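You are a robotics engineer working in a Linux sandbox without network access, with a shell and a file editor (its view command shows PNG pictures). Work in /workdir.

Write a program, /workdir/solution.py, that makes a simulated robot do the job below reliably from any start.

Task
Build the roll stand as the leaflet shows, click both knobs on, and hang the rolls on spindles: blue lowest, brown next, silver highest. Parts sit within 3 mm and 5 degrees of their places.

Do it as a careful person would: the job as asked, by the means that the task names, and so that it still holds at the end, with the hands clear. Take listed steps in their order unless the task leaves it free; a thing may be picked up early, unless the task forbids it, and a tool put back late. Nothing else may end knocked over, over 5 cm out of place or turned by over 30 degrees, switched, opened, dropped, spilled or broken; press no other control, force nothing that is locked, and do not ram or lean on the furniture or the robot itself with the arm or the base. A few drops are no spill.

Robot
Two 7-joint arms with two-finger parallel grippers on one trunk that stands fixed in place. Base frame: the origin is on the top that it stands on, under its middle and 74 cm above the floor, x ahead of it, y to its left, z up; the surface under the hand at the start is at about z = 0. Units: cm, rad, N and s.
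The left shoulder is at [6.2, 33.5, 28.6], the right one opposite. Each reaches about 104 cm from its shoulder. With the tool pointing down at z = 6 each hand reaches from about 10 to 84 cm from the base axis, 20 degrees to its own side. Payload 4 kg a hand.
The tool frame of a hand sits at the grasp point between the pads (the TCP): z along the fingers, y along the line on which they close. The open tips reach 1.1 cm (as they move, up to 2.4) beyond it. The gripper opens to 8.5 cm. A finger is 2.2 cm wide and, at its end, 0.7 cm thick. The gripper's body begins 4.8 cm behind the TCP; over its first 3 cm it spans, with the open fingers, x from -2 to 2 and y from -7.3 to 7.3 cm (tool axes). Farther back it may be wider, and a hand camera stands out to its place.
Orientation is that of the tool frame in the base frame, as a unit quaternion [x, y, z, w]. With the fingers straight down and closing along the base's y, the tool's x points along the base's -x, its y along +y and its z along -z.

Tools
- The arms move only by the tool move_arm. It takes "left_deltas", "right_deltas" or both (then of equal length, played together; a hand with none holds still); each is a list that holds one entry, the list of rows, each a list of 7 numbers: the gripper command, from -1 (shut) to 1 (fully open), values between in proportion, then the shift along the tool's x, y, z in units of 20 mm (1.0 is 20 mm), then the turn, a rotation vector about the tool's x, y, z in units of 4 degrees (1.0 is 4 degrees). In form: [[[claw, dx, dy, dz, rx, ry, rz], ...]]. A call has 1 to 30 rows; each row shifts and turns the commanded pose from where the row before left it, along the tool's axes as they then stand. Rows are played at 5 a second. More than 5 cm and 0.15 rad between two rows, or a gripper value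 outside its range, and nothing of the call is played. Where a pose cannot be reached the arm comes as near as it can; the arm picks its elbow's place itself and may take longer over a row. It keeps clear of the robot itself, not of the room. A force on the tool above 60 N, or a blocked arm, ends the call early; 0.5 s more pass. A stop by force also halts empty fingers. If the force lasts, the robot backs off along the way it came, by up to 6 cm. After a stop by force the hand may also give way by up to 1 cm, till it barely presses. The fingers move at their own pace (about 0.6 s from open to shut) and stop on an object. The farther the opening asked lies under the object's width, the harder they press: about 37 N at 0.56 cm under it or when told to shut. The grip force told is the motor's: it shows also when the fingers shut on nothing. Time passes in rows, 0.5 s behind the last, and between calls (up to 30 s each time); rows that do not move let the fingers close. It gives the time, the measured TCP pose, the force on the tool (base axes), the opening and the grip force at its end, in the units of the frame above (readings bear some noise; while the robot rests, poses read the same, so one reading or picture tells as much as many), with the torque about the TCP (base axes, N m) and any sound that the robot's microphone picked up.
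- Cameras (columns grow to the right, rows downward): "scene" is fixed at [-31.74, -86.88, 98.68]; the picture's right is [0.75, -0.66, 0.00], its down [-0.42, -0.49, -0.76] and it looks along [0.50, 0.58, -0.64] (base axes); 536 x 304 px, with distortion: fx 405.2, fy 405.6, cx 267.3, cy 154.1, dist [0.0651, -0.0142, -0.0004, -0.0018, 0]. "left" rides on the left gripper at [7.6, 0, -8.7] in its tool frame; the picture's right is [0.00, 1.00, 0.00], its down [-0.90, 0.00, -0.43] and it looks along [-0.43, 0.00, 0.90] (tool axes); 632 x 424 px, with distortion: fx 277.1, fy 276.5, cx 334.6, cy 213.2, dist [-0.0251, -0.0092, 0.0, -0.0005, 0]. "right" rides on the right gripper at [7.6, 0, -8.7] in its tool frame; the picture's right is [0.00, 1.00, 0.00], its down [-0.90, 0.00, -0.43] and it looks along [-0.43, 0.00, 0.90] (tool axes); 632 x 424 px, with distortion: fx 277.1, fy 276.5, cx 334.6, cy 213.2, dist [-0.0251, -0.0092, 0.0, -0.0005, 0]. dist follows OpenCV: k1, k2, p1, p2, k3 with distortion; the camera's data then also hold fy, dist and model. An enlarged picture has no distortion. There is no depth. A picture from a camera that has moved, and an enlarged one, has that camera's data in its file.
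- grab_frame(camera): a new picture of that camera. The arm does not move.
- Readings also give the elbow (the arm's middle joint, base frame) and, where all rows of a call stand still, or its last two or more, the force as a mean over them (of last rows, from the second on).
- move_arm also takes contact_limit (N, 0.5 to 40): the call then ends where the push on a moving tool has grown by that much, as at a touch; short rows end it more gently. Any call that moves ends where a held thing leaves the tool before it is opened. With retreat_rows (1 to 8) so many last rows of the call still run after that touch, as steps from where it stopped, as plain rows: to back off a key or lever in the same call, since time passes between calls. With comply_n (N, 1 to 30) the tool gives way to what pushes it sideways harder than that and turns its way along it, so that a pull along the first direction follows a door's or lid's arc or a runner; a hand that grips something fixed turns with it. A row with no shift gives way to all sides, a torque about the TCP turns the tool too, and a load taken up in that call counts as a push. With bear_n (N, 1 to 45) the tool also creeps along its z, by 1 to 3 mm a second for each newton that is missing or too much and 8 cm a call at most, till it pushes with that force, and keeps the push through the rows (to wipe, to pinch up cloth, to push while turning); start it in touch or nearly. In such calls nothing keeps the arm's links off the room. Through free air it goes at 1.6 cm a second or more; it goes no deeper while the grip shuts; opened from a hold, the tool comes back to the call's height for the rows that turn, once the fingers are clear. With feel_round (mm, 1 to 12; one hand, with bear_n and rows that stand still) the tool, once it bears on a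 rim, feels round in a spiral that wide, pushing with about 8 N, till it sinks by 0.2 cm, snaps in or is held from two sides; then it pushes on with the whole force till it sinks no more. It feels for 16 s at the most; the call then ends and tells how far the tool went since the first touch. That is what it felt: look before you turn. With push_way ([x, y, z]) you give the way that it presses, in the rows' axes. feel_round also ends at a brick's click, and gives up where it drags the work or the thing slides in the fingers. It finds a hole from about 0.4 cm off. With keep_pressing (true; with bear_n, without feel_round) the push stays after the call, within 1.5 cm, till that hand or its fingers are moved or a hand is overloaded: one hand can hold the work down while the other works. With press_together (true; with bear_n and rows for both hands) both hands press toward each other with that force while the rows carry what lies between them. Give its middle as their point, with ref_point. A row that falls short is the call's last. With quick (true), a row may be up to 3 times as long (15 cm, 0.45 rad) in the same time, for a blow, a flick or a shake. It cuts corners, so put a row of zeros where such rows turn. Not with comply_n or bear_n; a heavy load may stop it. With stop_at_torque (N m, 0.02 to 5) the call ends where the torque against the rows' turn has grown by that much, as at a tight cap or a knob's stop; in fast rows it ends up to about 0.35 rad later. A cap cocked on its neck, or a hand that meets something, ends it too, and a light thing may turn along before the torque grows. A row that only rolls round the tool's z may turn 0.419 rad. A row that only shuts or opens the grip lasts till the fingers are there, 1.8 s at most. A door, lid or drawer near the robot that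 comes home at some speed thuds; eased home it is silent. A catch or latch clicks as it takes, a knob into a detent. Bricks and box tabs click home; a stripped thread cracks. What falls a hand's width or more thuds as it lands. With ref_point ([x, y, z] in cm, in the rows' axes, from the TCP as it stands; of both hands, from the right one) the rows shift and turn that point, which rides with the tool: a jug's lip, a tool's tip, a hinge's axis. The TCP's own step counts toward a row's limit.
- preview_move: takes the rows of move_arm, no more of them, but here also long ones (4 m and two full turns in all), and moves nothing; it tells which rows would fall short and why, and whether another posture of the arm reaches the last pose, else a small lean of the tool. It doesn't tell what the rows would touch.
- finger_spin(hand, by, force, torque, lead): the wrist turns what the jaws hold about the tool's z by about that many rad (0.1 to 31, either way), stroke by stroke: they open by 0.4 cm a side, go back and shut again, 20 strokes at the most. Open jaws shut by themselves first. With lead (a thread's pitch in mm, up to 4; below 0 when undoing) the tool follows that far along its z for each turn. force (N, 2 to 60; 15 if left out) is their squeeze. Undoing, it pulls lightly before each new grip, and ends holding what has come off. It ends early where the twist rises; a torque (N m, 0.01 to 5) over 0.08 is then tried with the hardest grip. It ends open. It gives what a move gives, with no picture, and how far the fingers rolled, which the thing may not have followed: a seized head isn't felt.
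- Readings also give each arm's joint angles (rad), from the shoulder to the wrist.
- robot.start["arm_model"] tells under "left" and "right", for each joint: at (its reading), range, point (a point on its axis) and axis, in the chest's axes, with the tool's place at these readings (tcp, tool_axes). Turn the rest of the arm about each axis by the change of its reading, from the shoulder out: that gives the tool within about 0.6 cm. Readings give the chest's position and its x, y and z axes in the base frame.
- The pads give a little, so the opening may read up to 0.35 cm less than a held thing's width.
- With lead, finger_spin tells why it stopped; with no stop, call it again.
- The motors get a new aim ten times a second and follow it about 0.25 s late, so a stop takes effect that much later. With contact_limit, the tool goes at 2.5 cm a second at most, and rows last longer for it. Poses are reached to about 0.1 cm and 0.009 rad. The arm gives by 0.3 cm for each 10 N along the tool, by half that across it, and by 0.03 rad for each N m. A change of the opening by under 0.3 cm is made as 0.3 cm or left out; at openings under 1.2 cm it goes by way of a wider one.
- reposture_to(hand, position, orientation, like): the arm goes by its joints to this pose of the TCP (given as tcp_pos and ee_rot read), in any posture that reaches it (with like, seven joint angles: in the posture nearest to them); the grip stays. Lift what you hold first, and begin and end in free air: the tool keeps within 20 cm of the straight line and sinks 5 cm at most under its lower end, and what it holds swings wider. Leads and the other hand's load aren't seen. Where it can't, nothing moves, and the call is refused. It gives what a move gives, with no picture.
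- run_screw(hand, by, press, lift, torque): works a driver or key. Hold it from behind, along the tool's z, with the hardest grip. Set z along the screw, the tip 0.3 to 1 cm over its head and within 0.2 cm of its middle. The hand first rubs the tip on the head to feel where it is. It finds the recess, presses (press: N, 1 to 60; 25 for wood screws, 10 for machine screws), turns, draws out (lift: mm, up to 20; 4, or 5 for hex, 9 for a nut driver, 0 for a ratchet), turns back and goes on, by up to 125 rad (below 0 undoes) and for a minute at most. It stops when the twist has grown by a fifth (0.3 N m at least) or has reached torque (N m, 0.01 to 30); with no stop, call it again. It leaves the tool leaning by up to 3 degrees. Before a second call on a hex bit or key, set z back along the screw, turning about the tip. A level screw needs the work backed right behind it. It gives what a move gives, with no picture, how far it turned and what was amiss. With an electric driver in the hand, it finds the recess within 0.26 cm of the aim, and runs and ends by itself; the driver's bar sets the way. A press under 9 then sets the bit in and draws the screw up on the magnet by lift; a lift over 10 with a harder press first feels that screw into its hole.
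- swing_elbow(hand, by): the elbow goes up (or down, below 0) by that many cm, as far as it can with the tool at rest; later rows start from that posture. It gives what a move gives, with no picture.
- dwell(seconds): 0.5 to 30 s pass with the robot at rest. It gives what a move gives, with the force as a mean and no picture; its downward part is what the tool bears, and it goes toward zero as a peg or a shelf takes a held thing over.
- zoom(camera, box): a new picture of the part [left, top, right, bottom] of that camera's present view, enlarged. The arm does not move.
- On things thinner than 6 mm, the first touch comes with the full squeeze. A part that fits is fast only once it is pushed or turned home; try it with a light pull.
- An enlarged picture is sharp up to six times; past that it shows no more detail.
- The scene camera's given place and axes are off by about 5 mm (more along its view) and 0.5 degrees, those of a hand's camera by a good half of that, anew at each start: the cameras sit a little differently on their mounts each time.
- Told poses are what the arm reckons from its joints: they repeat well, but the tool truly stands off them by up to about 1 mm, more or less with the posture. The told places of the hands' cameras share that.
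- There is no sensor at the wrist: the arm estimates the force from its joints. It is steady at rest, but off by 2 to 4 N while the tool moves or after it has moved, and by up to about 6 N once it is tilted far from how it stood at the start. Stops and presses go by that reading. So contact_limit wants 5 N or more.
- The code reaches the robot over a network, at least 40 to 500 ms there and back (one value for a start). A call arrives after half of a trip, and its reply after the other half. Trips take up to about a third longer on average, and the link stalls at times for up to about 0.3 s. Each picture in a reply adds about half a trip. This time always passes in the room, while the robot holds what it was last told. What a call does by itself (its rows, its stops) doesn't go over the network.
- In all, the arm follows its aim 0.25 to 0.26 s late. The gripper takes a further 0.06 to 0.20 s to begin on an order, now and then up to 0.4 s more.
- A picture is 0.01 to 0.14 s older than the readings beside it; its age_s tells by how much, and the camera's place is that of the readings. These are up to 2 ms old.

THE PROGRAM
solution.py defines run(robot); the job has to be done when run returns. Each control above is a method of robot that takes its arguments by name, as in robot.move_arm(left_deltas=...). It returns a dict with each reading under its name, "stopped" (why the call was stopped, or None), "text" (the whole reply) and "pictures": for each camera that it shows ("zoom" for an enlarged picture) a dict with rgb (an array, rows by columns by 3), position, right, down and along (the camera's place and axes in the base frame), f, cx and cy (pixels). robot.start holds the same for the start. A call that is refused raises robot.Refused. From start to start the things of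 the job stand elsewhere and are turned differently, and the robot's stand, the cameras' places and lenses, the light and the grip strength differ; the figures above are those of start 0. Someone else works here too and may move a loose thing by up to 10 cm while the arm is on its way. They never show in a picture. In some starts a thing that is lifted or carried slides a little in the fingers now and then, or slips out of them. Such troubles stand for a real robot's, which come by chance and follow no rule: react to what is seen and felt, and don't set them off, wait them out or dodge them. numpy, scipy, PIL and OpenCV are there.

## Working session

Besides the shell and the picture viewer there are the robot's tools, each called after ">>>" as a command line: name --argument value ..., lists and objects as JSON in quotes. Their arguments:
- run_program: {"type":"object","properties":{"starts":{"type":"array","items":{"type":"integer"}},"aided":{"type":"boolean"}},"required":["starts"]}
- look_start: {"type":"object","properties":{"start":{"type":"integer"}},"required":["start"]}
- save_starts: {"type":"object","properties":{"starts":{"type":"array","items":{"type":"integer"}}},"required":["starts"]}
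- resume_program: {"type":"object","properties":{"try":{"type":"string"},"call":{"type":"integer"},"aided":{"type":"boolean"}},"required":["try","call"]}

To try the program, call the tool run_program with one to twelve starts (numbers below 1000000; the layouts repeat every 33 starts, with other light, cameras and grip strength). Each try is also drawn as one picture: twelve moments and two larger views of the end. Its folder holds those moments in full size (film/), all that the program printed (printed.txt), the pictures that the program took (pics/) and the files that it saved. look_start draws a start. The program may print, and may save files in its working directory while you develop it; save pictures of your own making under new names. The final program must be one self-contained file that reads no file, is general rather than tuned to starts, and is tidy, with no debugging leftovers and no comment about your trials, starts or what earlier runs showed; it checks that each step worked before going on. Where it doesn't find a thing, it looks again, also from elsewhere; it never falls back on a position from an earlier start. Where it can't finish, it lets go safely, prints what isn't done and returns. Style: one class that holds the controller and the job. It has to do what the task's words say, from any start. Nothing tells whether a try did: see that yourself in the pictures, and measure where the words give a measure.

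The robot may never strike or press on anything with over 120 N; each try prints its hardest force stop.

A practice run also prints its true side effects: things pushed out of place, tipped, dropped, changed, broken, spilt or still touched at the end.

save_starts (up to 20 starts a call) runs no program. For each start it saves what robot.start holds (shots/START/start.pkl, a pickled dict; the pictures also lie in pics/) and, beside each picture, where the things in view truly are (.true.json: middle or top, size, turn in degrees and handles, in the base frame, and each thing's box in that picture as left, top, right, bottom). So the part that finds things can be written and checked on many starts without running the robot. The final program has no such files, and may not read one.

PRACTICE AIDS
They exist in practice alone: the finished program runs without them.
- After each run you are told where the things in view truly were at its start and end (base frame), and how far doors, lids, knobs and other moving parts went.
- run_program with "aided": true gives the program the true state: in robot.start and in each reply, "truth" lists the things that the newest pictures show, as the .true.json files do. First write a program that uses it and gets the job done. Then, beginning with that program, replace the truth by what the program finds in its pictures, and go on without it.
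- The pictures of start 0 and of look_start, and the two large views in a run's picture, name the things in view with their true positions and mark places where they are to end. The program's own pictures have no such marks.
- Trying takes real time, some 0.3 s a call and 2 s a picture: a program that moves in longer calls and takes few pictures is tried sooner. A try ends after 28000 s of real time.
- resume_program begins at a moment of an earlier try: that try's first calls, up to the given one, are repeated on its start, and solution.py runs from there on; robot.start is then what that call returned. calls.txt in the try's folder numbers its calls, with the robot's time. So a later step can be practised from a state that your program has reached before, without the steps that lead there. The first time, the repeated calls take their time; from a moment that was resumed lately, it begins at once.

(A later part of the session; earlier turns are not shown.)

```bash
cd /workdir; cat dev/p2_arm.py
```

```text
class RollStand:
    """The robot's controller and the job."""

    def __init__(self, robot):
        self.robot = robot
        self.arms = {hand: self.arm_model(hand) for hand in HANDS}
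        self.joints, self.tool, self.width = {}, {}, {}
        self.read(robot.start)
        self.asked = {hand: OPEN for hand in HANDS}
        self.holds = {hand: [] for hand in HANDS}
        pictures = robot.start["pictures"]
        self.camera = {hand: inverse(self.tool[hand]) @ frame(*[pictures[hand][key] for key in ("right", "down", "position")])
                       for hand in HANDS}
        self.mount = {hand: np.eye(4) for hand in HANDS}
        self.white = {}
        self.heard = ""
        self.parts = {}
        self.fixtures = [self.new_part("mast foot", np.eye(4))]
        self.limits = [(Z, 19.0), (-X, -62.0), (-Y, -max(50.0, self.tool["left"][1, 3] + 9))]
        self.steps = [(kind, place) for kind, places in PLACES.items() for place in places]
        self.stand_checked = False

    @staticmethod
    def new_part(kind, pose, name=None):
        return Record(name=name or kind, kind=kind, shape=SHAPES[kind], pose=pose, grip=None, taken=None,
                      home=None, place=None, lost=False)

    # ------------------------------------------------------------ the arms' model

    def arm_model(self, hand):
        """Joint axes and tool pose with all joints at zero, where the arm points straight up."""
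        told = self.robot.start["arm_model"][hand]
        chest = shift(*self.robot.start["chest position"])
        chest[:3, :3] = np.transpose(self.robot.start["chest axes"])
        points, axes = [], []
        for point, axis, at in zip(told["point"], unit(told["axis"]), told["at"]):
            points.append(moved(chest, np.array(point)))
            axes.append(chest[:3, :3] @ axis)
            chest = chest @ shift(*point) @ turn(axis, -np.degrees(at)) @ inverse(shift(*point))
        points, axes = np.array(points), np.array(axes)
        skew = np.zeros((7, 4, 4))
        skew[:, :3, :3] = np.cross(np.eye(3), axes[:, None])
        skew[:, :3, 3] = np.cross(points, axes)
        tool = chest @ frame(*told["tool_axes"][:2], told["tcp"])
        low, high = np.transpose(told["range"])
        return Record(points=np.c_[points, np.ones(7)], axes=axes, skew=skew, square=skew @ skew, tool=tool,
                      low=np.maximum(low + 0.06, [-9, -9, -9, 0.3, -9, -9, -9]), high=high - [.06, .06, .06, .03, .06, .04, .06])

    def forward(self, hand, joints):
        """The tool's pose, and a point on each joint's axis and its direction."""
        arm = self.arms[hand]
        links = np.eye(4) + np.sin(joints)[:, None, None] * arm.skew + (1 - np.cos(joints))[:, None, None] * arm.square
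        for k in range(1, 7):
            links[k] = links[k - 1] @ links[k]
        return (links[6] @ arm.tool, np.einsum("kij,kj->ki", links[:, :3], arm.points),
                np.einsum("kij,kj->ki", links[:, :3, :3], arm.axes))

    def follow(self, hand, joints, poses):
        """The postures that the arm takes along these poses, or None where a joint runs out."""
        arm, postures = self.arms[hand], []
        low, high = np.minimum(arm.low, joints), np.maximum(arm.high, joints)
        for pose in poses:
            joints = self.settle(hand, joints, pose)
            if joints is None or np.any(joints < low - 0.01) or np.any(joints > high + 0.01):
                return None
            postures.append(joints)
        return postures

    def settle(self, hand, joints, pose):
        """The posture at this pose that the least joint motion leads to."""
        for _ in range(8):
            tool, points, axes = self.forward(hand, joints)
            error = np.r_[(pose[:3, 3] - tool[:3, 3]) / 100, cv2.Rodrigues(pose[:3, :3] @ tool[:3, :3].T)[0][:, 0]]
            if norm(error) < 5e-4:
                return joints
            jacobian = np.vstack([np.cross(axes, tool[:3, 3] - points).T / 100, axes.T])
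            joints = joints + jacobian.T @ np.linalg.solve(jacobian @ jacobian.T + 1e-5 * np.eye(6), error)
        return None

    def postures(self, hand, pose):
        """Elbow-up postures at this pose, the easiest first."""
        arm = self.arms[hand]
        shoulder = np.r_[arm.points[0, :2], arm.points[1, 2]]
        upper, fore, last = np.diff([arm.points[1, 2], arm.points[3, 2], arm.points[5, 2], arm.tool[2, 3]])
        span = pose[:3, 3] - last * pose[:3, 2] - shoulder
        reach, along = norm(span), unit(span)
        if not 24 < reach < upper + fore - 0.7:
            return []
        foot = (upper ** 2 - fore ** 2 + reach ** 2) / (2 * reach)
        signs = np.sign(arm.axes.sum(1))

        def splits(rotation):
            first, second = np.arctan2(rotation[1, 2], rotation[0, 2]), np.arccos(np.clip(rotation[2, 2], -1, 1))
            third = np.arctan2(rotation[2, 1], -rotation[2, 0])
            return [(first, second, third), (first + np.pi, -second, third + np.pi)]

        found = []
        for swivel in (1, 15, -15, 35, -35, 55, -55):
            aside = turn(along, swivel)[:3, :3] @ unit(Z - along * along[2])
            to_elbow = foot * along + np.sqrt(upper ** 2 - foot ** 2) * aside
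            hinge = unit(np.cross(to_elbow, span))
            first = np.column_stack([np.cross(hinge, unit(to_elbow)), hinge, unit(to_elbow)])
            bend = angle(to_elbow, span - to_elbow)
            rest = (first @ turn(Y, bend)[:3, :3]).T @ pose[:3, :3] @ arm.tool[:3, :3].T
            for a, b in itertools.product(splits(first), splits(rest)):
                joints = (signs * np.r_[a, np.radians(bend), b] + np.pi) % (2 * np.pi) - np.pi
                if np.all(joints > arm.low - 0.05) and np.all(joints < arm.high + 0.05):
                    strain = abs(swivel) / 40 + 0.3 * np.sum(joints[[0, 2, 4]] ** 2) + 0.5 * norm(joints - self.joints[hand])
                    found.append((strain, joints))
        settled = [self.settle(hand, joints, pose) for _, joints in sorted(found, key=lambda item: item[0])[:7]]
        return [q for q in settled if q is not None and np.all(q > arm.low) and np.all(q < arm.high)]

    # ------------------------------------------------------------ room around the arms

    def arm_balls(self, hand, joints):
        """The upper arm and the forearm as rows of x, y, z and radius."""
        points = self.forward(hand, joints)[1]
        centres = np.vstack([np.linspace(points[1], points[3], 9)[2:], np.linspace(points[3], points[5], 8)[1:]])
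        return np.c_[centres, np.r_[np.full(6, 5.5), 7.0, np.full(6, 5.0), 6.0]]

    def trunk_balls(self):
        """The arms' columns and shoulders, and the mast."""
        balls = [(-0.27 * z, 0, 8 + z, 3.0) for z in range(0, 100, 4)]
        for arm in self.arms.values():
            x, y = arm.points[0, :2]
            balls += [(x, y, z, 4.8) for z in np.arange(0, 23, 2.0)] + [(x, y, 25.5, 5.8), (x, y, 29, 6.3)]
        return np.array(balls)

    def load_points(self, hand):
        """What this hand carries, as points in the tool's axes."""
        loads = [moved(part.grip, part.shape.points[::3]) for part in self.holds[hand]]
        return np.vstack(loads) if loads else np.zeros((0, 3))

    def coarse_balls(self, hand, joints):
        """An arm in this posture with its hand and its load, in a coarse form."""
        balls = hand_balls(round(self.width[hand], 1))
        fine = balls[:, 3] < 1
        load = self.load_points(hand)[::6]
        balls = np.vstack([balls[~fine], balls[fine][::7] + [0, 0, 0, 0.6], np.c_[load, np.ones(len(load))]])
        return np.vstack([self.arm_balls(hand, joints), carried(self.forward(hand, joints)[0], balls)])

    def obstacles(self, hand, without=(), alone=False):
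        """All that this hand has to keep clear of; alone leaves out the other arm."""
        things = [part for part in list(self.parts.values()) + self.fixtures
                  if part.grip is None and not part.lost and not any(part is left_out for left_out in without)]
        other = [] if alone else [self.coarse_balls(OTHER[hand], self.joints[OTHER[hand]]) + [0, 0, 0, 1.0]]
        return Record(things=things, balls=np.vstack([self.trunk_balls()] + other))

    def room(self, balls, obstacles):
        """The least distance between these balls and the obstacles."""
        centres, radii = balls[:, :3], balls[:, 3]
        least = min(np.min(centres @ normal - offset - radii) for normal, offset in self.limits)
        low, high = centres.min(0) - 12, centres.max(0) + 12
        for thing in obstacles.things:
            near = norm(centres - moved(thing.pose, thing.shape.middle)) - radii < thing.shape.radius + 4
            if near.any():
                least = min(least, np.min(distance(thing.shape, moved(inverse(thing.pose), centres[near])) - radii[near]))
        others = obstacles.balls[np.all((obstacles.balls[:, :3] > low) & (obstacles.balls[:, :3] < high), axis=1)]
        return min(least, apart(balls, others))

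    def hand_room(self, poses, opening, obstacles, load=None, enough=-np.inf):
        """The least room for the hand and its load over these poses; it gives up below enough."""
        balls = hand_balls(round(opening, 1))
        if load is not None and len(load):
            balls = np.vstack([balls, np.c_[load, np.zeros(len(load))]])
        least = np.inf
        for pose in poses:
            least = min(least, self.room(carried(pose, balls), obstacles))
            if least < enough:
                break
        return least

    def arm_room(self, hand, postures, obstacles):
        """The least room for the arm's links, and between the hand and its own upper arm."""
        least = np.inf
        for joints in postures:
            balls, tool = self.arm_balls(hand, joints), self.forward(hand, joints)[0]
            fist = moved(tool, np.array([[0, 0, 0], [0, 0, -6], [3, 0, -10], [0, 0, -14]]))
            least = min(least, self.room(balls[1:], obstacles), np.min(norm(fist[:, None] - balls[:5, :3])) - 12)
        return least

    def passable(self, hand, joints, stops, obstacles):
        """Whether the arm, in this posture at the first stop, can go on through all the others."""
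        rest = self.follow(hand, joints, line(stops, 3.0))
        return rest is not None and self.arm_room(hand, [joints] + rest[::-2], obstacles) > 1.0

    def posture_for(self, hand, stops, obstacles):
        return next((joints for joints in self.postures(hand, stops[0]) if self.passable(hand, joints, stops, obstacles)), None)

    # ------------------------------------------------------------ moving

    def read(self, reply):
        for hand in HANDS:
            self.joints[hand] = np.array(reply[hand + "_joint angles"])
            self.tool[hand] = shift(*reply[hand + "_tcp_pos"])
            self.tool[hand][:3, :3] = Rotation.from_quat(reply[hand + "_ee_rot"]).as_matrix()
            self.width[hand] = float(np.clip(reply[hand + "_grip_width"], 0, OPEN))
        self.reply = reply

    def carry_on(self, reply):
        """Takes in a reply, and moves what the hands hold along with them."""
        self.read(reply)
        self.heard += str(reply.get("heard", ""))
        for hand in HANDS:
            for part in self.holds[hand]:
                part.pose = self.tool[hand] @ part.grip
        for hand, load in self.holds.items():
            if load and (self.width[hand] < load[0].shape.width - 0.6 or reply[hand + "_grasp_force"] < 1.0):
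                for part in self.unload(hand):
                    part.lost = True
                raise Trouble(f"the {load[0].name} slipped out of the {hand} hand")
        return reply["stopped"]

    def unload(self, hand):
        load, self.holds[hand] = self.holds[hand], []
        for part in load:
            part.grip = None
        return load

    def rows(self, hand, poses):
        grip = 2 * self.asked[hand] / OPEN - 1
        steps = [gap(a, b) for a, b in zip([self.tool[hand]] + poses, poses)]
        return [[grip] + [float(v) for v in step / [2, 2, 2, 4, 4, 4]] for step in steps]

    def play(self, hand, poses, **options):
        """Moves the tool through the poses; gives why it was stopped, if it was."""
        for first in range(0, len(poses), 30):
            rows = self.rows(hand, poses[first:first + 30])
            stopped = self.carry_on(self.robot.move_arm(**{hand + "_deltas": [rows]}, **options))
            if stopped:
                return stopped
        return None

    def move(self, hand, *stops, step=3.0):
        """A move in free air along straight lines."""
        stopped = self.play(hand, line([self.tool[hand], *stops], step))
        if stopped or norm(gap(self.tool[hand], stops[-1])[:3]) > 1.0:
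            raise Trouble(f"the {hand} hand did not get there ({stopped})")

    def home_in(self, hand, pose):
        """A move, and then small ones until the tool stands right at the pose."""
        for _ in range(3):
            off = gap(self.tool[hand], pose)
            if norm(off[:3]) < 0.09 and norm(off[3:]) < 0.3:
                break
            self.move(hand, pose, step=2.0)

    def fingers(self, hand, opening):
        self.asked[hand] = float(np.clip(opening, 0, OPEN))
        self.play(hand, [self.tool[hand]])

    def sweep_is_clear(self, hand, a, b, obstacles, margin):
        """Whether the arm can swing by its joints from posture a to posture b; a loose spindle has to stay about level."""
        count = int(np.abs(b - a).max() / 0.07) + 2
        postures = np.linspace(a, b, count)
        poses = [self.forward(hand, joints)[0] for joints in postures]
        places = np.array([pose[:3, 3] for pose in poses])
        if np.max(norm(places - np.linspace(places[0], places[-1], count))) > 14 or places[:, 2].min() < places[[0, -1], 2].min() - 3:
            return False
        if any(abs((pose @ spindle.grip)[2, 0]) > 0.25 for pose in poses[1:] for spindle in self.holds[hand][1:]):
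            return False
        opening, load = self.width[hand], self.load_points(hand)
        need = min(margin, self.hand_room([poses[0], poses[-1]], opening, obstacles, load) - 0.3)
        middle_first = sorted(range(1, count - 1), key=lambda k: (k % 4 > 0, abs(k - count / 2)))
        if self.hand_room([poses[k] for k in middle_first], opening, obstacles, load, need) < need:
            return False
        return self.arm_room(hand, postures[::3], obstacles) > min(1.0, self.arm_room(hand, [a, b], obstacles) - 0.3)

    def route(self, hand, goal, margin, strays=0):
        """Postures that lead from the present one to the goal by clear swings, or None; strays are random ones to try too."""
        obstacles, start = self.obstacles(hand), self.joints[hand]
        if self.sweep_is_clear(hand, start, goal, obstacles, margin):
            return [goal]
        nodes = [start, goal]
        for end in (start, goal):
            pose = self.forward(hand, end)[0]
            outward = unit((pose[:3, 3] - self.arms[hand].points[0, :3]) * [1, 1, 0])
            for way in (8 * Z, 16 * Z, 26 * Z, -10 * pose[:3, 2], 12 * Z + 10 * outward, 22 * Z + 14 * outward):
                postures = self.follow(hand, end, line([pose, shift(*way) @ pose]))
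                nodes += postures[-1:] if postures else []
        for between in np.linspace(start, goal, 5)[1:-1]:
            pose = self.forward(hand, between)[0]
            for place in (np.r_[pose[:2, 3], 30.0], np.r_[pose[:2, 3], 40.0], np.r_[36.0, 0.5 * pose[1, 3], 36.0]):
                postures = self.follow(hand, between, line([pose, shift(*(place - pose[:3, 3])) @ pose]))
                nodes += postures[-1:] if postures else []
        scatter = np.random.default_rng(0).normal(size=(strays, 7)) * [0.4, 0.25, 0.2, 0.35, 0.3, 0.4, 0.3]
        scatter = np.clip(np.linspace(start, goal, strays) + scatter, self.arms[hand].low, self.arms[hand].high)
        nodes += [q for q in scatter if 20 < self.forward(hand, q)[0][2, 3] < 60 and self.arm_room(hand, [q], obstacles) > 2]
        opening, load = self.width[hand], self.load_points(hand)
        nodes[2:] = [q for q in nodes[2:] if self.hand_room([self.forward(hand, q)[0]], opening, obstacles, load) > margin]

        def length(i, j):
            return norm((nodes[i] - nodes[j]) * [1, 2, 1, 2, 0.5, 1, 0.3])

        queue, reached = [(0.0, 0.0, [0])], set()
        while queue:
            _, cost, path = heapq.heappop(queue)
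            last = path[-1]
            if last in reached or (last and not self.sweep_is_clear(hand, nodes[path[-2]], nodes[last], obstacles, margin)):
                continue
            if last == 1:
                return [nodes[k] for k in path[1:]]
            reached.add(last)
            for k in set(range(len(nodes))) - reached:
                total = cost + length(last, k) + 0.5
                heapq.heappush(queue, (total + length(k, 1), total, path + [k]))
        return None

    def curve(self, hand, a, b):
        """Tool poses, a row apart, along which the joints turn evenly from posture a to posture b."""
        shares = np.linspace(0, 1, 25)
        poses = [self.forward(hand, a + share * (b - a))[0] for share in shares]
        ways = np.array([gap(*pair) for pair in zip(poses, poses[1:])])
        rows = np.r_[0, np.cumsum(np.maximum(norm(ways[:, :3]) / 3.6, norm(ways[:, 3:]) / 7) + 1e-6)]
        marks = np.r_[np.linspace(0.4, rows[-1] - 0.4, int(rows[-1]) + 2) if rows[-1] > 1 else [], rows[-1]]
        return [self.forward(hand, a + share * (b - a))[0] for share in np.interp(marks, rows, shares)]

    def reposture(self, hand, joints):
        if np.abs(self.joints[hand] - joints).max() < 0.1:
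            return
        pose = self.forward(hand, joints)[0]
        try:
            stopped = self.carry_on(self.robot.reposture_to(hand=hand, position=pose[:3, 3].tolist(), like=joints.tolist(),
                                                            orientation=Rotation.from_matrix(pose[:3, :3]).as_quat().tolist()))
        except self.robot.Refused as refusal:
            raise Trouble(f"the {hand} arm cannot swing there ({refusal})") from None
        if stopped:
            raise Trouble(f"the {hand} arm was stopped on its way ({stopped})")

    def travel(self, hand, goal, stops=(), alone=False):
        """Takes the arm to a posture, or one as good for going on through the stops, round whatever is in the way."""
        nodes = self.route(hand, goal, 3.0) or self.route(hand, goal, 1.2) or self.route(hand, goal, 1.2, 200)
        if nodes is None:
            raise Trouble(f"no clear way for the {hand} arm")
        obstacles = self.obstacles(hand)
        for a, b in zip([self.joints[hand]] + nodes, nodes):
            poses = self.curve(hand, a, b)
            postures = self.follow(hand, self.joints[hand], poses)
            if postures is None or self.arm_room(hand, postures[::2], obstacles) < min(1.0, self.arm_room(hand, [a, b], obstacles) - 0.3):
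                self.reposture(hand, a)
                self.reposture(hand, b)
            elif stopped := self.play(hand, poses):
                raise Trouble(f"the {hand} arm was stopped on its way ({stopped})")
        elbows = [self.forward(hand, joints)[1][3] for joints in (self.joints[hand], goal)]
        obstacles = self.obstacles(hand, alone=alone)
        if norm(elbows[0] - elbows[1]) > 14 or not self.passable(hand, self.joints[hand], [self.tool[hand], *stops], obstacles):
            self.reposture(hand, goal)

    def make_way(self, hand, postures):
        """Takes the other arm aside, if it is low or near where this arm is going to be."""
        other, now = OTHER[hand], self.joints[OTHER[hand]]
        postures = list(np.linspace(self.joints[hand], postures[0], 4)[1:-1]) + list(postures)
        needed = np.vstack([self.coarse_balls(hand, joints) for joints in postures])
        present = apart(needed, self.coarse_balls(other, now)) if self.tool[other][2, 3] > 20 else -np.inf
        if present > 9:
            return
        wall, obstacles, choices = -self.limits[2][1], self.obstacles(other), []
        spots = [(x, y, 30) for x in (34, 22, 44) for y in ((wall - 17, wall - 26, wall - 36) if other == "left" else (-32, -44, -56, -66))]
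        pitch = sum(np.degrees(np.arctan(spindle.grip[2, 0] / spindle.grip[0, 0])) for spindle in self.holds[other][1:])
        for spot, yaw in itertools.product(spots, (heading(-self.tool[other][:3, 0]), -90, 180, 90)):
            pose = shift(*spot) @ turn(Z, yaw) @ DOWN @ turn(Y, pitch)
            if self.hand_room([pose], self.width[other], obstacles, self.load_points(other)) > 3:
                for joints in self.postures(other, pose)[:2]:
                    free = apart(needed, self.coarse_balls(other, joints))
                    if free > present + 2 and self.arm_room(other, [joints], obstacles) > 2:
                        choices.append((2 * np.abs(joints - now).max() + 6 * max(abs(joints[6]) - 2.5, 0) - min(free, 14), joints))
        self.travel_to_one(other, choices)

    def travel_to_one(self, hand, choices, before=None):
        """Takes the arm to the cheapest of these postures to which there is a way; tells whether it did."""
        choices = [joints for _, joints in sorted(choices, key=lambda choice: choice[0])]
        for joints, strays in [(joints, 0) for joints in choices[:5]] + [(joints, 200) for joints in choices[:1]]:
            if before:
                before(hand, [joints])
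            if self.route(hand, joints, 1.2, strays):
                self.travel(hand, joints)
                return True
        return False

    def visit(self, hand, poses, alone=True):
        """Takes the hand to an early or easy one of these poses, and tells whether it did; if alone, the other arm makes way."""
        obstacles, choices = self.obstacles(hand, alone=alone), []
        for rank, pose in enumerate(poses):
            if len(choices) < 4 and self.hand_room([pose], self.width[hand], obstacles, self.load_points(hand)) > 1.5:
                joints = self.posture_for(hand, [pose], obstacles)
                if joints is not None:
                    choices.append((0.3 * rank + np.abs(joints - self.joints[hand]).max() + 3 * max(abs(joints[6]) - 2.5, 0), joints))
        return self.travel_to_one(hand, choices, self.make_way if alone else None)

    def go(self, hand, stops, without=()):
        """Takes the hand to the first of the stops, in a posture that is good for the others."""
        posture = self.posture_for(hand, stops, self.obstacles(hand, without, alone=True))
        if posture is None:
            raise Trouble(f"the {hand} arm cannot reach there")
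        self.make_way(hand, [posture] + self.follow(hand, posture, line(stops, 3.0))[::-4])
        self.travel(hand, posture, stops[1:])
```

```bash
cd /workdir; cat dev/p3_vision.py dev/p4_survey.py
```

```text
    # ------------------------------------------------------------ seeing

    def look(self, hand):
        return self.new_view(hand, self.robot.grab_frame(camera=hand)["pictures"][hand])

    def new_view(self, hand, picture):
        told = self.tool[hand] @ self.camera[hand]
        view = Record(hand=hand, told=told, pose=told @ self.mount[hand], dist=picture.get("dist", np.zeros(5)),
                      focal=np.array([picture["f"], picture.get("fy", picture["f"])]),
                      centre=np.array([picture["cx"], picture["cy"]]),
                      image=cv2.GaussianBlur(np.float32(picture["rgb"]), (0, 0), 0.6))
        view.screen = self.robot_depths(view)
        tints = np.log(cv2.GaussianBlur(view.image, (0, 0), 0.7) + 2)
        view.tints = np.dstack([tints[..., 0] - tints[..., 1], tints[..., 2] - tints[..., 1], tints[..., 1]])
        if hand not in self.white:
            self.white[hand] = self.bench_tint(view)
        view.tints -= np.float32([*self.white[hand][:2], np.percentile(view.tints[::4, ::4, 2], 80)])
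        return view

    def robot_depths(self, view):
        """At a quarter of the picture's size, how far off the robot itself blocks the view."""
        rows, columns = np.indices(np.array(view.image.shape[:2]) // 4 + 1)
        flat = (4 * np.dstack([columns, rows]) - view.centre) / view.focal
        rays = np.float32(unit(np.dstack([flat * (1 - view.dist[0] * np.sum(flat ** 2, -1, keepdims=True)), np.ones(rows.shape)])))
        depths = np.full(rows.shape, 1000, np.float32)
        other = OTHER[view.hand]
        body = hand_balls(round(self.width[other], 1))
        body = body[body[:, 3] > 1]
        balls = np.vstack([self.trunk_balls(), carried(self.tool[other], body)]
                          + [self.arm_balls(hand, self.joints[hand]) for hand in HANDS])
        for centre, radius in zip(moved(inverse(view.pose), balls[:, :3]), balls[:, 3]):
            if centre[2] > 0 and norm(centre) > radius + 2:
                depths[rays @ np.float32(centre) > np.sqrt(centre @ centre - radius ** 2)] = centre[2]
        for hand in HANDS:
            palm = (1.7, [(3.4, -4.8), (3.4, -8.0), (0, -8.0), (0, -4.8)])
            for (half, corners), side in itertools.product(finger_pieces(round(self.width[hand], 1)) + [palm], (-1, 1)):
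                corners = np.array([(x, side * y, z) for y, z in corners for x in (-half, half)])
                pixels, away = project(view, moved(self.tool[hand], corners))
                if away.min() > 0.5:
                    cv2.fillConvexPoly(depths, cv2.convexHull(np.int32(np.clip(pixels * 4, -1e5, 1e5))), 0.0, shift=4)
        return cv2.erode(depths, np.ones((3, 3)))

    @staticmethod
    def bench_tint(view):
        """The commonest light and nearly neutral tint where the bench top lies in the view."""
        points = np.array(list(itertools.product(np.arange(0, 50, 1.5), np.arange(-55, 55, 1.5), [0.0])))
        pixels, depths = project(view, points)
        tints = sample(view.tints, pixels)[in_sight(view, pixels, depths)]
        tints = tints[norm(tints[:, :2] - [0.08, -0.11]) < 0.22]
        tints = tints[tints[:, 2] > np.percentile(tints[:, 2], 55)]
        near = norm((tints[:, None] - tints) / [0.03, 0.04, 0.2]) < 1
        return np.median(tints[near[np.argmax(near.sum(1))]], 0)

    @staticmethod
    def body(parts, spread, axes=None):
        """Parts that move as one, with their leeway along and about the given axes (else the bench's, turned with the part)."""
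        if axes is None:
            pose = parts[0].pose
            ahead = pose[:3, 0] if abs(pose[2, 0]) < 0.7 else pose[:3, 1]
            axes = shift(*moved(pose, parts[0].shape.middle)) @ turn(Z, heading(ahead))
        return Record(parts=parts, spread=np.array(spread, float), axes=axes, went=np.zeros(6),
                      places=[inverse(axes) @ part.pose for part in parts])

    def traces(self, body, view, leeway):
        """For each part of the body that shows, its edges and the colour steps within the leeway of them."""
        for part in body.parts:
            edges = outline(part, view, self.parts.values())
            if len(edges.points) > 3:
                reach = np.clip(np.percentile(norm(leverage(edges, body.axes) * leeway), 80) * 2.5 + 3, 4, 45)
                yield edges, steps_across(view, edges, part.shape.colour, int(reach))

    @staticmethod
    def nudge(body, step):
        body.went = gap(body.axes, body.axes @ motion(body.went) @ motion(step))
        for part, place in zip(body.parts, body.places):
            part.pose = body.axes @ motion(body.went) @ place

    @staticmethod
    def stacked(traces):
        """Offsets, weights and pixels per cm of all traces together."""
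        most = max(places.shape[1] for _, (places, _) in traces)
        return ([np.vstack([np.pad(steps[k], ((0, 0), (0, most - steps[k].shape[1]))) for _, steps in traces]) for k in (0, 1)]
                + [np.concatenate([norm(edges.gain) for edges, _ in traces])])

    def snap(self, body, views, guesses=30):
        """Brings a body from anywhere within its leeway roughly onto its edges."""
        traces = [trace for view in views for trace in self.traces(body, view, body.spread)]
        if traces:
            slopes = np.vstack([leverage(edges, body.axes) for edges, _ in traces])
            firsts = np.random.default_rng(0).normal(size=(guesses, 6)) * body.spread * np.linspace(0, 1.3, guesses)[:, None]
            blur = 0.35 * np.median(norm(slopes * body.spread) / self.stacked(traces)[2])
            some = slice(None, None, len(slopes) // 400 + 1)
            self.nudge(body, align(slopes[some], *[rows[some] for rows in self.stacked(traces)], firsts, -body.went,
                                   body.spread, blur * 0.7 ** np.arange(9)))

    def fit(self, bodies, views, loose=(), mounts=False, blurs=(0.15, 0.04)):
        """Lays the bodies exactly on their edges; loose views, and if asked the cameras' mounts, may give as well."""
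        spread = np.concatenate([body.spread for body in bodies] + [[0.07] * 3 + [0.07] * 3] * len(loose)
                                + [[0.25, 0.25, 0.45] + [0.35] * 3] * 2 * mounts)
        given = np.zeros((len(loose), 6))
        for blur in blurs:
            traces, slopes = [], []
            for (b, body), view in itertools.product(enumerate(bodies), views):
                for edges, steps in self.traces(body, view, np.r_[[blur] * 3, 0, 0, 0]):
                    rows = np.zeros((len(edges.points), len(spread) // 6, 6))
                    rows[:, b] = leverage(edges, body.axes @ motion(body.went))
                    columns = [len(bodies) + k for k, other in enumerate(loose) if other is view]
                    rows[:, columns + [HANDS.index(view.hand) - 2] * mounts] = -leverage(edges, view.pose)[:, None]
                    traces.append((edges, steps))
                    slopes.append(rows.reshape(len(rows), -1))
            if not traces:
                return
            went = np.concatenate([body.went for body in bodies] + list(given)
                                  + [gap(np.eye(4), self.mount[hand]) for hand in HANDS] * mounts)
            step = align(np.vstack(slopes), *self.stacked(traces), np.zeros((1, len(spread))), -went, spread,
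                         blur * 0.7 ** np.arange(7)).reshape(-1, 6)
            for body, part_step in zip(bodies, step):
                self.nudge(body, part_step)
            given += step[len(bodies):len(bodies) + len(loose)]
            for hand, mount_step in zip(HANDS * mounts, step[-2:]):
                self.mount[hand] = self.mount[hand] @ motion(mount_step)
            for view in views:
                view.pose = view.told @ self.mount[view.hand]
            for view, offset in zip(loose, given):
                view.pose = view.pose @ motion(offset)

    def match(self, part, views, claims=None):
        """How well the part shows on all its sides where it is thought to be (0 to 1), and how many cm of edge are in sight."""
        hits, counts = np.zeros(8), np.zeros(8)
        for k, view in enumerate(views):
            edges = outline(part, view, self.parts.values())
            if len(edges.points) > 3:
                places, weights = steps_across(view, edges, part.shape.colour, 4)
                width = np.hypot(1.0, 0.05 * norm(edges.gain))[:, None]
                hit = np.max(weights * np.exp(-0.5 * (places / width) ** 2), 1)
                if claims:
                    hit *= 1 - 0.7 * sample(claims[k], edges.pixels)
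                outward = edges.gain @ self.body([part], 0).axes[:3, :3]
                sides = np.rint(np.arctan2(outward[:, 1], outward[:, 0]) * 4 / np.pi).astype(int) % 8
                hits += np.bincount(sides, hit * np.where(edges.rim, 1.0, 0.3), 8)
                counts += np.bincount(sides, np.where(edges.rim, 1.0, 0.3), 8)
        return (np.sum(np.sqrt(hits)) / (np.sum(np.sqrt(counts)) + 1)) ** 2, counts.sum() * part.shape.step

    def claimed(self, view, but):
        """A mask of the edges in the view that belong to known parts."""
        mask = np.zeros(view.image.shape[:2], np.float32)
        for part in self.parts.values():
            if part is not but:
                edges = outline(part, view, [other for other in self.parts.values() if other is not but])
                along = edges.across[:, ::-1] * [1, -1] * norm(edges.gain)[:, None] * part.shape.step / 2
                cv2.polylines(mask, list(np.int32(np.rint(np.stack([edges.pixels - along, edges.pixels + along], 1)))), False, 1.0, 2)
        return mask

    def plan_view(self, part, views, cells, height):
        """Seen from above at this height: where the part's colour shows, and how strong and which way the edges run."""
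        points = np.dstack([cells, np.full(cells.shape[:2], height)])
        total, count = np.zeros((3,) + cells.shape[:2], np.float32), np.zeros(cells.shape[:2], np.float32)
        for view in views:
            pixels, depths = project(view, points)
            taken = np.max([hull(view, moved(other.pose, other.shape.points)) for other in self.parts.values()
                            if other is not part and other.shape.colour != "grey"] + [hull(view, np.zeros((0, 3)))], 0)
            free = in_sight(view, pixels, depths) & (sample(cv2.dilate(taken, np.ones((5, 5))), pixels) < 0.5)
            tints = sample(cv2.blur(view.tints, (2, 2)), pixels)
            total += free * np.array([likeness(tints, part.shape.colour), *edge_field(tints * [2, 2, 1], 0.06)])
            count += free
        total[0] += 0.1 * (0.2 + 0.7 * total[0].sum() / (count.sum() + 1))
        return total / (count + 0.1)

    def candidates(self, part, rest, views, area, count):
        """The poses in the area at which the part, resting this way, gets the most votes from the views."""
        cells = np.dstack(np.meshgrid(*[np.arange(low - 18, high + 18, CELL) for low, high in area]))
        size = [fft.next_fast_len(n) for n in cells.shape[:2]]
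        heights = moved(rest, part.shape.points)[:, 2]
        layers = np.linspace(heights.min(), heights.max(), 5 if np.ptp(heights) > 6 else 2)
        half = int(part.shape.radius / CELL) + 6
        patch = np.dstack(np.meshgrid(*[CELL / 3 * np.arange(-3 * half - 1, 3 * half + 2)] * 2))
        yaws = np.arange(0, 360 if part.kind == "panel" else 180, max(3, 30 / part.shape.radius))
        votes = np.zeros((len(yaws), *size), np.float32)

        def tally(fields, kernels):
            return fft.irfft2(np.sum(fields * np.conj(fft.rfft2(np.float32(kernels), size)), 0), size)

        for low, high in zip(layers, layers[1:]):
            fields = fft.rfft2(self.plan_view(part, views, cells, (low + high) / 2), size)
            foot = np.float32(np.any([distance(part.shape, moved(inverse(rest), np.dstack([patch, np.full(patch.shape[:2], z)]))) < 0.05
                                      for z in np.linspace(low + 0.15, high - 0.15, 5)], 0))
            for k, yaw in enumerate(yaws):
                turned = cv2.warpAffine(foot, cv2.getRotationMatrix2D([3 * half + 1] * 2, -yaw, 1), foot.shape)
                inside = cv2.resize(turned, [2 * half + 1] * 2, interpolation=cv2.INTER_AREA)
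                ring = cv2.dilate(inside, np.ones((7, 7))) - inside
                votes[k] += tally(fields[:1], [inside / inside.sum() - 0.6 * ring / ring.sum()])
                if len(layers) == 2:
                    facing = np.rint((np.degrees(np.arctan2(*np.gradient(inside))) - yaw) / 90) % 4
                    sides = [edge_field(inside[..., None], 0.3) * (facing == side) for side in range(4)]
                    votes[k] += (sum(np.sqrt(np.maximum(tally(fields[1:], side), 0)) for side in sides)
                                 / sum(np.sqrt(np.hypot(*side).sum()) for side in sides)) ** 2
        votes = np.roll(votes, (half, half), (1, 2))[:, :cells.shape[0], :cells.shape[1]]
        votes[:, np.any((cells < np.transpose(area)[0]) | (cells > np.transpose(area)[1]), -1)] = -9
        poses = []
        for _ in range(count):
            k, row, column = np.unravel_index(np.argmax(votes), votes.shape)
            poses.append(shift(*cells[row, column]) @ turn(Z, yaws[k]) @ rest)
            alike = abs(np.sin(np.radians(yaws - yaws[k]) * 180 / (yaws[-1] + yaws[1]))) < 1.5 / part.shape.radius
            votes[alike] -= 9 * (norm(cells - cells[row, column]) < 2.2)
        return poses

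    def free_space(self, part, area):
        """A function that tells, to a cm, how far points are from the bench and all else that this part could rest on."""
        low, high = np.c_[np.transpose(area) + [[-15], [15]], (-2, 28)].astype(int)
        cells = np.indices(high - low).transpose(1, 2, 3, 0) + low
        things = self.obstacles(HANDS[0], [part], alone=True).things
        free = np.min([cells @ normal - offset for normal, offset in self.limits]
                      + [norm(cells[..., :2] - arm.points[0, :2]) - 4.8 for arm in self.arms.values()]
                      + [distance(thing.shape, moved(inverse(thing.pose), cells)) for thing in things], 0)
        return lambda points: free[tuple(np.moveaxis(np.clip(np.rint(points).astype(int), low, high - 1) - low, -1, 0))]

    def stray_edges(self, part, view, claim):
        """The view's edge field near the part's colour, without what belongs to known parts, the robot or the room."""
        bench = BENCH[np.all([BENCH @ normal >= offset for normal, offset in self.limits], 0)]
        known = np.max([claim, cv2.resize(view.screen, claim.shape[::-1]) < 999, 0.8 - 0.8 * hull(view, bench)]
                       + [hull(view, fixture.shape.points) for fixture in self.fixtures], 0)
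        weight = (1 - cv2.dilate(known, np.ones((5, 5)))) * (0.1 + cv2.dilate(likeness(view.tints, part.shape.colour), np.ones((5, 5))))
        return np.float32(edge_field(view.tints * [2, 2, 1], 0.06) * weight).transpose(1, 2, 0)

    def tumbles(self, part, views, claims, area, count):
        """The poses in the area that fit the stray edges best, for a part that may have come to rest in any way."""
        random, many, size = np.random.default_rng(0), 30000, part.shape.radius
        fields = [self.stray_edges(part, view, claim) for view, claim in zip(views, claims)]
        free, corners = self.free_space(part, area), random.choice(part.shape.points, 40) - part.shape.middle
        angles = np.c_[random.uniform(0, 360, many), random.laplace(0, 12, (many, 2)) + [0, 180] * random.integers(2, size=(many, 1))]
        turns = Rotation.from_euler("ZYX", angles, degrees=True)
        lowest = np.min(turns.as_matrix()[:, 2] @ corners.T, 1)
        middles = np.c_[random.uniform(*np.transpose(area), (many, 2)), random.exponential(2.0, many) - lowest]
        for blur, kept in ((7, 500), (7, 400), (5, 300), (5, 200), (3.5, 150), (2.5, 100), (2.5, 60), (1.8, 50), (1.8, count)):
            clear = free(middles[:, None] + corners @ turns.as_matrix().transpose(0, 2, 1)).min(1)
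            scores = (sketch_match(part.kind, middles, turns, views, [blur * cv2.GaussianBlur(field, (0, 0), blur) for field in fields])
                      / (1 + (np.where(clear < 0, clear, clear / 2) / (1 + blur / 7)) ** 4))
            best = unlike(middles, turns, np.argsort(-scores), 2 + size / 4, size, kept)
            strays = random.normal(size=(2, 30, len(best), 3)) * blur / 7 * np.linspace(0, 1.5, 30)[:, None, None]
            strays[0] += strays[0][..., :1] * size / 6 * turns[best].apply(X)
            middles = (middles[best] + strays[0]).reshape(-1, 3)
            turns = Rotation.from_rotvec(strays[1].reshape(-1, 3) / size * 1.3) * turns[np.tile(best, 30)]
        return [frame(*axes.T[:2], middle) @ shift(*-part.shape.middle) for middle, axes in zip(middles[:count], turns[:count].as_matrix())]

    def find(self, part, views, rests, area):
        """Looks for the part all over the area, and next to its like in the rack; gives the match at the best place, where it leaves the part."""
        found, claims = [], [self.claimed(view, part) for view in views]
        guesses = [(pose, spread) for rest, spread in rests
                   for pose in self.candidates(part, rest, views, area, {"panel": 10, "silver": 16}.get(part.kind, 4))]
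        guesses += [(other.pose @ shift(z=side * RACK_PITCH) @ turn(Y, flip), rests[0][1]) for other in self.parts.values()
                    if other is not part and other.kind == part.kind == "panel" for side in (1, -1) for flip in (0, 180)]
        for part.pose, spread in guesses:
            self.snap(self.body([part], spread), views, 80)
            self.snap(self.body([part], 0.6 * np.array(spread)), views)
            score, seen = self.match(part, views, claims)
            found.append((score * min(1.0, seen / part.shape.radius / 2.5) * (not self.overlaps(part)), part.pose))
        score, part.pose = max(found, key=lambda item: item[0])
        return score

    def overlaps(self, part):
        """Whether the part would reach deep into the bench or into another part."""
        points = moved(part.pose, part.shape.points)
        return points[:, 2].min() < -0.7 or any(
            np.mean(distance(other.shape, moved(inverse(other.pose), points)) < -0.1) > 0.12
            for other in self.parts.values() if other is not part and other.shape.colour != "grey")

    # ------------------------------------------------------------ finding the parts

    def glance(self, hand, target, reach, lean=0.0, yaws=(-90, -60, -120, -30, -150, 90, 150, 30)):
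        """A view of the target from above, in a list that is empty if the hand cannot get there."""
        if self.visit(hand, [viewpoint(target, reach + more, yaw, lean) for more in (0, 5) for yaw in yaws]):
            return [self.look(hand)]
        return []

    def lookouts(self):
        """Further places to look from: hand and point of the bench."""
        wall = -self.limits[2][1]
        return [("left", (16, min(wall - 14, 54), 0)), ("left", (18, 12, 0)), ("right", (16, -50, 0)), ("right", (18, -14, 0)),
                ("left", (42, wall - 26, 0)), ("right", (42, wall - 90, 0))]

    def views_of(self, spot, reach):
        """Two views of a spot from different sides, by an empty hand if there is one."""
        yaws, views = (-60, -150, -30, -120, -90, 180, 0, 150, 30, 120, 60, 90), []
        poses = [viewpoint(spot, reach + more, yaw, lean) for lean, more, yaw in itertools.product((18, 40, -10), (0, 6), yaws)]
        for hand in sorted(HANDS, key=lambda side: norm(self.arms[side].points[0, :3] - spot) + 100 * len(self.holds[side])):
            while len(views) < 2 and self.visit(hand, poses):
                views.append(self.look(hand))
                poses = [pose for pose in poses if angle(moved(pose, CAMERA) - spot, views[0].pose[:3, 3] - spot) > 22]
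        return views

    def locate(self, part, views, rests, area, lookouts):
        """Finds a part in the views; until it is sure it takes more, first of the likeliest place and then from the lookouts."""
        score = self.find(part, views, rests, area)
        if score < SURE[part.kind]:
            views += self.views_of(part.pose[:3, 3] * [1, 1, 0], 36)
            while (score := self.find(part, views, rests, area)) < SURE[part.kind] and lookouts:
                views += self.glance(*lookouts.pop(0), 44)
        print(part.name, round(score, 2), part.pose[:3, 3].round(1))  # DEV
        if score < 0.7 * SURE[part.kind]:
            raise Trouble(f"the {part.name} is nowhere to be seen")

    def examine(self, part):
        """Looks closely at a loose part, to tell exactly where it rests, and a knob on which end or side."""
        views, found = self.views_of(part.pose[:3, 3], 18 + part.shape.radius), []
        self.snap(self.body([part], LOOSE), views, 80)
        for part.pose in [shift(*part.pose[:3, 3]) @ stance for stance in STANCES] if part.kind == "knob" else [part.pose]:
            body = self.body([part], (0.2, 0.2, 0.3, 0.1, 1.0, 10 / part.shape.radius))
            self.snap(body, views)
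            self.fit([body], views)
            found.append((self.match(part, views)[0], part.pose))
        score, part.pose = max(found, key=lambda item: item[0])
        print(" examine", part.name, len(views), np.array([s for s, _ in found]), part.pose[:3, 3], part.pose[:3, 0])  # DEV
        if part.kind == "knob":
            if self.wrong_way_round(part, views):
                part.pose = part.pose @ turn(Z, 180)
            part.pose = shift(z=min(KNOB_LEVELS - part.pose[2, 3], key=abs)) @ part.pose

    @staticmethod
    def wrong_way_round(knob, views):
        """Whether the views show the knob's bore, which is dark, where its top is thought to be, or the top for the bore."""
        votes = 0.0
        for view in views:
            facing = unit(moved(inverse(knob.pose), view.pose[:3, 3]))[0]
            rings = np.array([np.c_[np.full(18, np.sign(facing) * KNOB_HEIGHT / 2), circle(radius, (0, 0))] for radius in (0.3, 0.76)])
            inner, outer = sample(view.image[..., 0], project(view, moved(knob.pose, rings))[0])
            dark = np.percentile(inner, 25) < 0.45 * np.median(outer)
            print("  bore %.2f %.2f" % (facing, np.percentile(inner, 25) / np.median(outer)), end="")  # DEV
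            votes += (facing if dark else -facing) * (abs(facing) > 0.5)
        return votes > 0

    def discover(self, name, views, area, lookouts):
        """Finds a part that is not known yet."""
        kind = name.rstrip(" 123")
        part = self.new_part(kind, np.eye(4), name)
        self.locate(part, views, RESTS[kind], area, lookouts)
        self.parts[name] = part
        return part

    def survey(self):
        """Finds all parts, and how the cameras sit on the hands."""
        views, near = [], []
        for hand, side in (("left", 1), ("right", -1)):
            views += self.glance(hand, (26, 29 * side, 0), 52, yaws=(-35, -60, -10, -90))
        base = self.discover("base", views, [(15, 50), (-30, 40)], [("right", (32, -10, 0)), ("left", (32, 15, 0))])
        middle = base.pose[:3, 3] + BASE_TOP * Z
        self.limits[2] = (-Y, -middle[1] - 56)
        for hand, side in (("right", -1), ("left", 1)):
            near += self.glance(hand, middle, 33, 15, (-60, -40, -80)) + self.glance(hand, middle, 34, 5, (-170, -150, 170, -125))
            views += self.glance(hand, (35, middle[1] + 32 * side, 0), 47, yaws=(-150, -125, -100, 180))
        self.snap(self.body([base], FLAT), near)
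        base.pose = levelled(base.pose)
        self.fit([self.body([base], STILL)], views + near, views + near, mounts=True, blurs=(0.6, 0.4, 0.2, 0.1))
        lookouts, bench = self.lookouts(), [(1, 52), (middle[1] - 62, middle[1] + 62)]
        for name in ("tie", "rail", "spindle 1", "spindle 2", "spindle 3", "blue", "brown", "panel 1", "panel 2"):
            self.discover(name, views, bench, lookouts)
        racked = [part for part in self.parts.values() if part.kind not in SEATS]
        for part in racked:
            rest = RESTS[part.kind][0][0]
            part.pose = levelled(part.pose @ inverse(rest)) @ rest
        self.fit([self.body([part], STILL) for part in racked], views + near, views + near, mounts=True, blurs=(0.3, 0.15, 0.05))
        for name, side in (("left tray", 1), ("right tray", -1)):
            tray = self.discover(name, views, [(22, 45), sorted(middle[1] + side * np.array([20, 52]))], [])
            tray.pose = tray.pose @ turn(Z, -90 * round(heading(tray.pose[:3, 0]) / 90))
        for name in ("knob 1", "knob 2", "silver"):
            self.discover(name, views, bench, lookouts)
        left, right = (self.parts[name].pose[:3, 3] for name in ("left tray", "right tray"))
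        leaflet = unit(np.array([-26.5, 0, 19.3]))
        self.limits = [(Z, 0.0), (-X, -right[0] - 38), (-Y, -max((left[1] + right[1]) / 2 + 56, left[1] + 21)),
                       (leaflet, leaflet[0] * (right[0] + 15))]
        for name in ("silver", "blue", "brown", "knob 1", "knob 2"):
            self.examine(self.parts[name])

    def find_again(self, part):
        """Looks for a part that has been moved or has fallen, round where it last was."""
        last, spot = part.pose, part.pose[:3, 3] * [1, 1, 0]
        rests = RESTS[part.kind] + FALLEN[part.kind] + [(inverse(levelled(last)) @ last, (0.8, 0.8, 0.8, 4.0, 4.0, 2.5))]
        try:
            self.locate(part, self.views_of(spot, 36), rests, [(at - 24, at + 24) for at in spot[:2]], self.lookouts())
        except Trouble:
            part.pose = last
            raise
        part.lost = False
        self.examine(part)

    def find_stand(self):
        """Looks at the stand from above, and all round for it if it has been moved."""
        base = self.parts["base"]
        last, parts = base.pose, self.parts
        views, found = self.views_of(last[:3, 3] + BASE_TOP * Z, 40), []
        self.parts = {name: part for name, part in parts.items() if part.place is None}
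        self.find(base, views, RESTS["base"], [(at - 14, at + 14) for at in last[:2, 3]])
        self.parts = parts
        for base.pose in (last, base.pose @ turn(Z, 180 * (angle(base.pose[:3, 0], last[:3, 0]) > 90))):
            stand = self.stand()
            self.snap(stand, views)
            self.fit([stand], views)
            found.append((self.match(base, views)[0], base.pose))
        score, base.pose = max(found, key=lambda item: item[0])
        print("stand", round(score, 2), gap(last, base.pose))  # DEV
        self.stand()
        self.stand_checked = True
```

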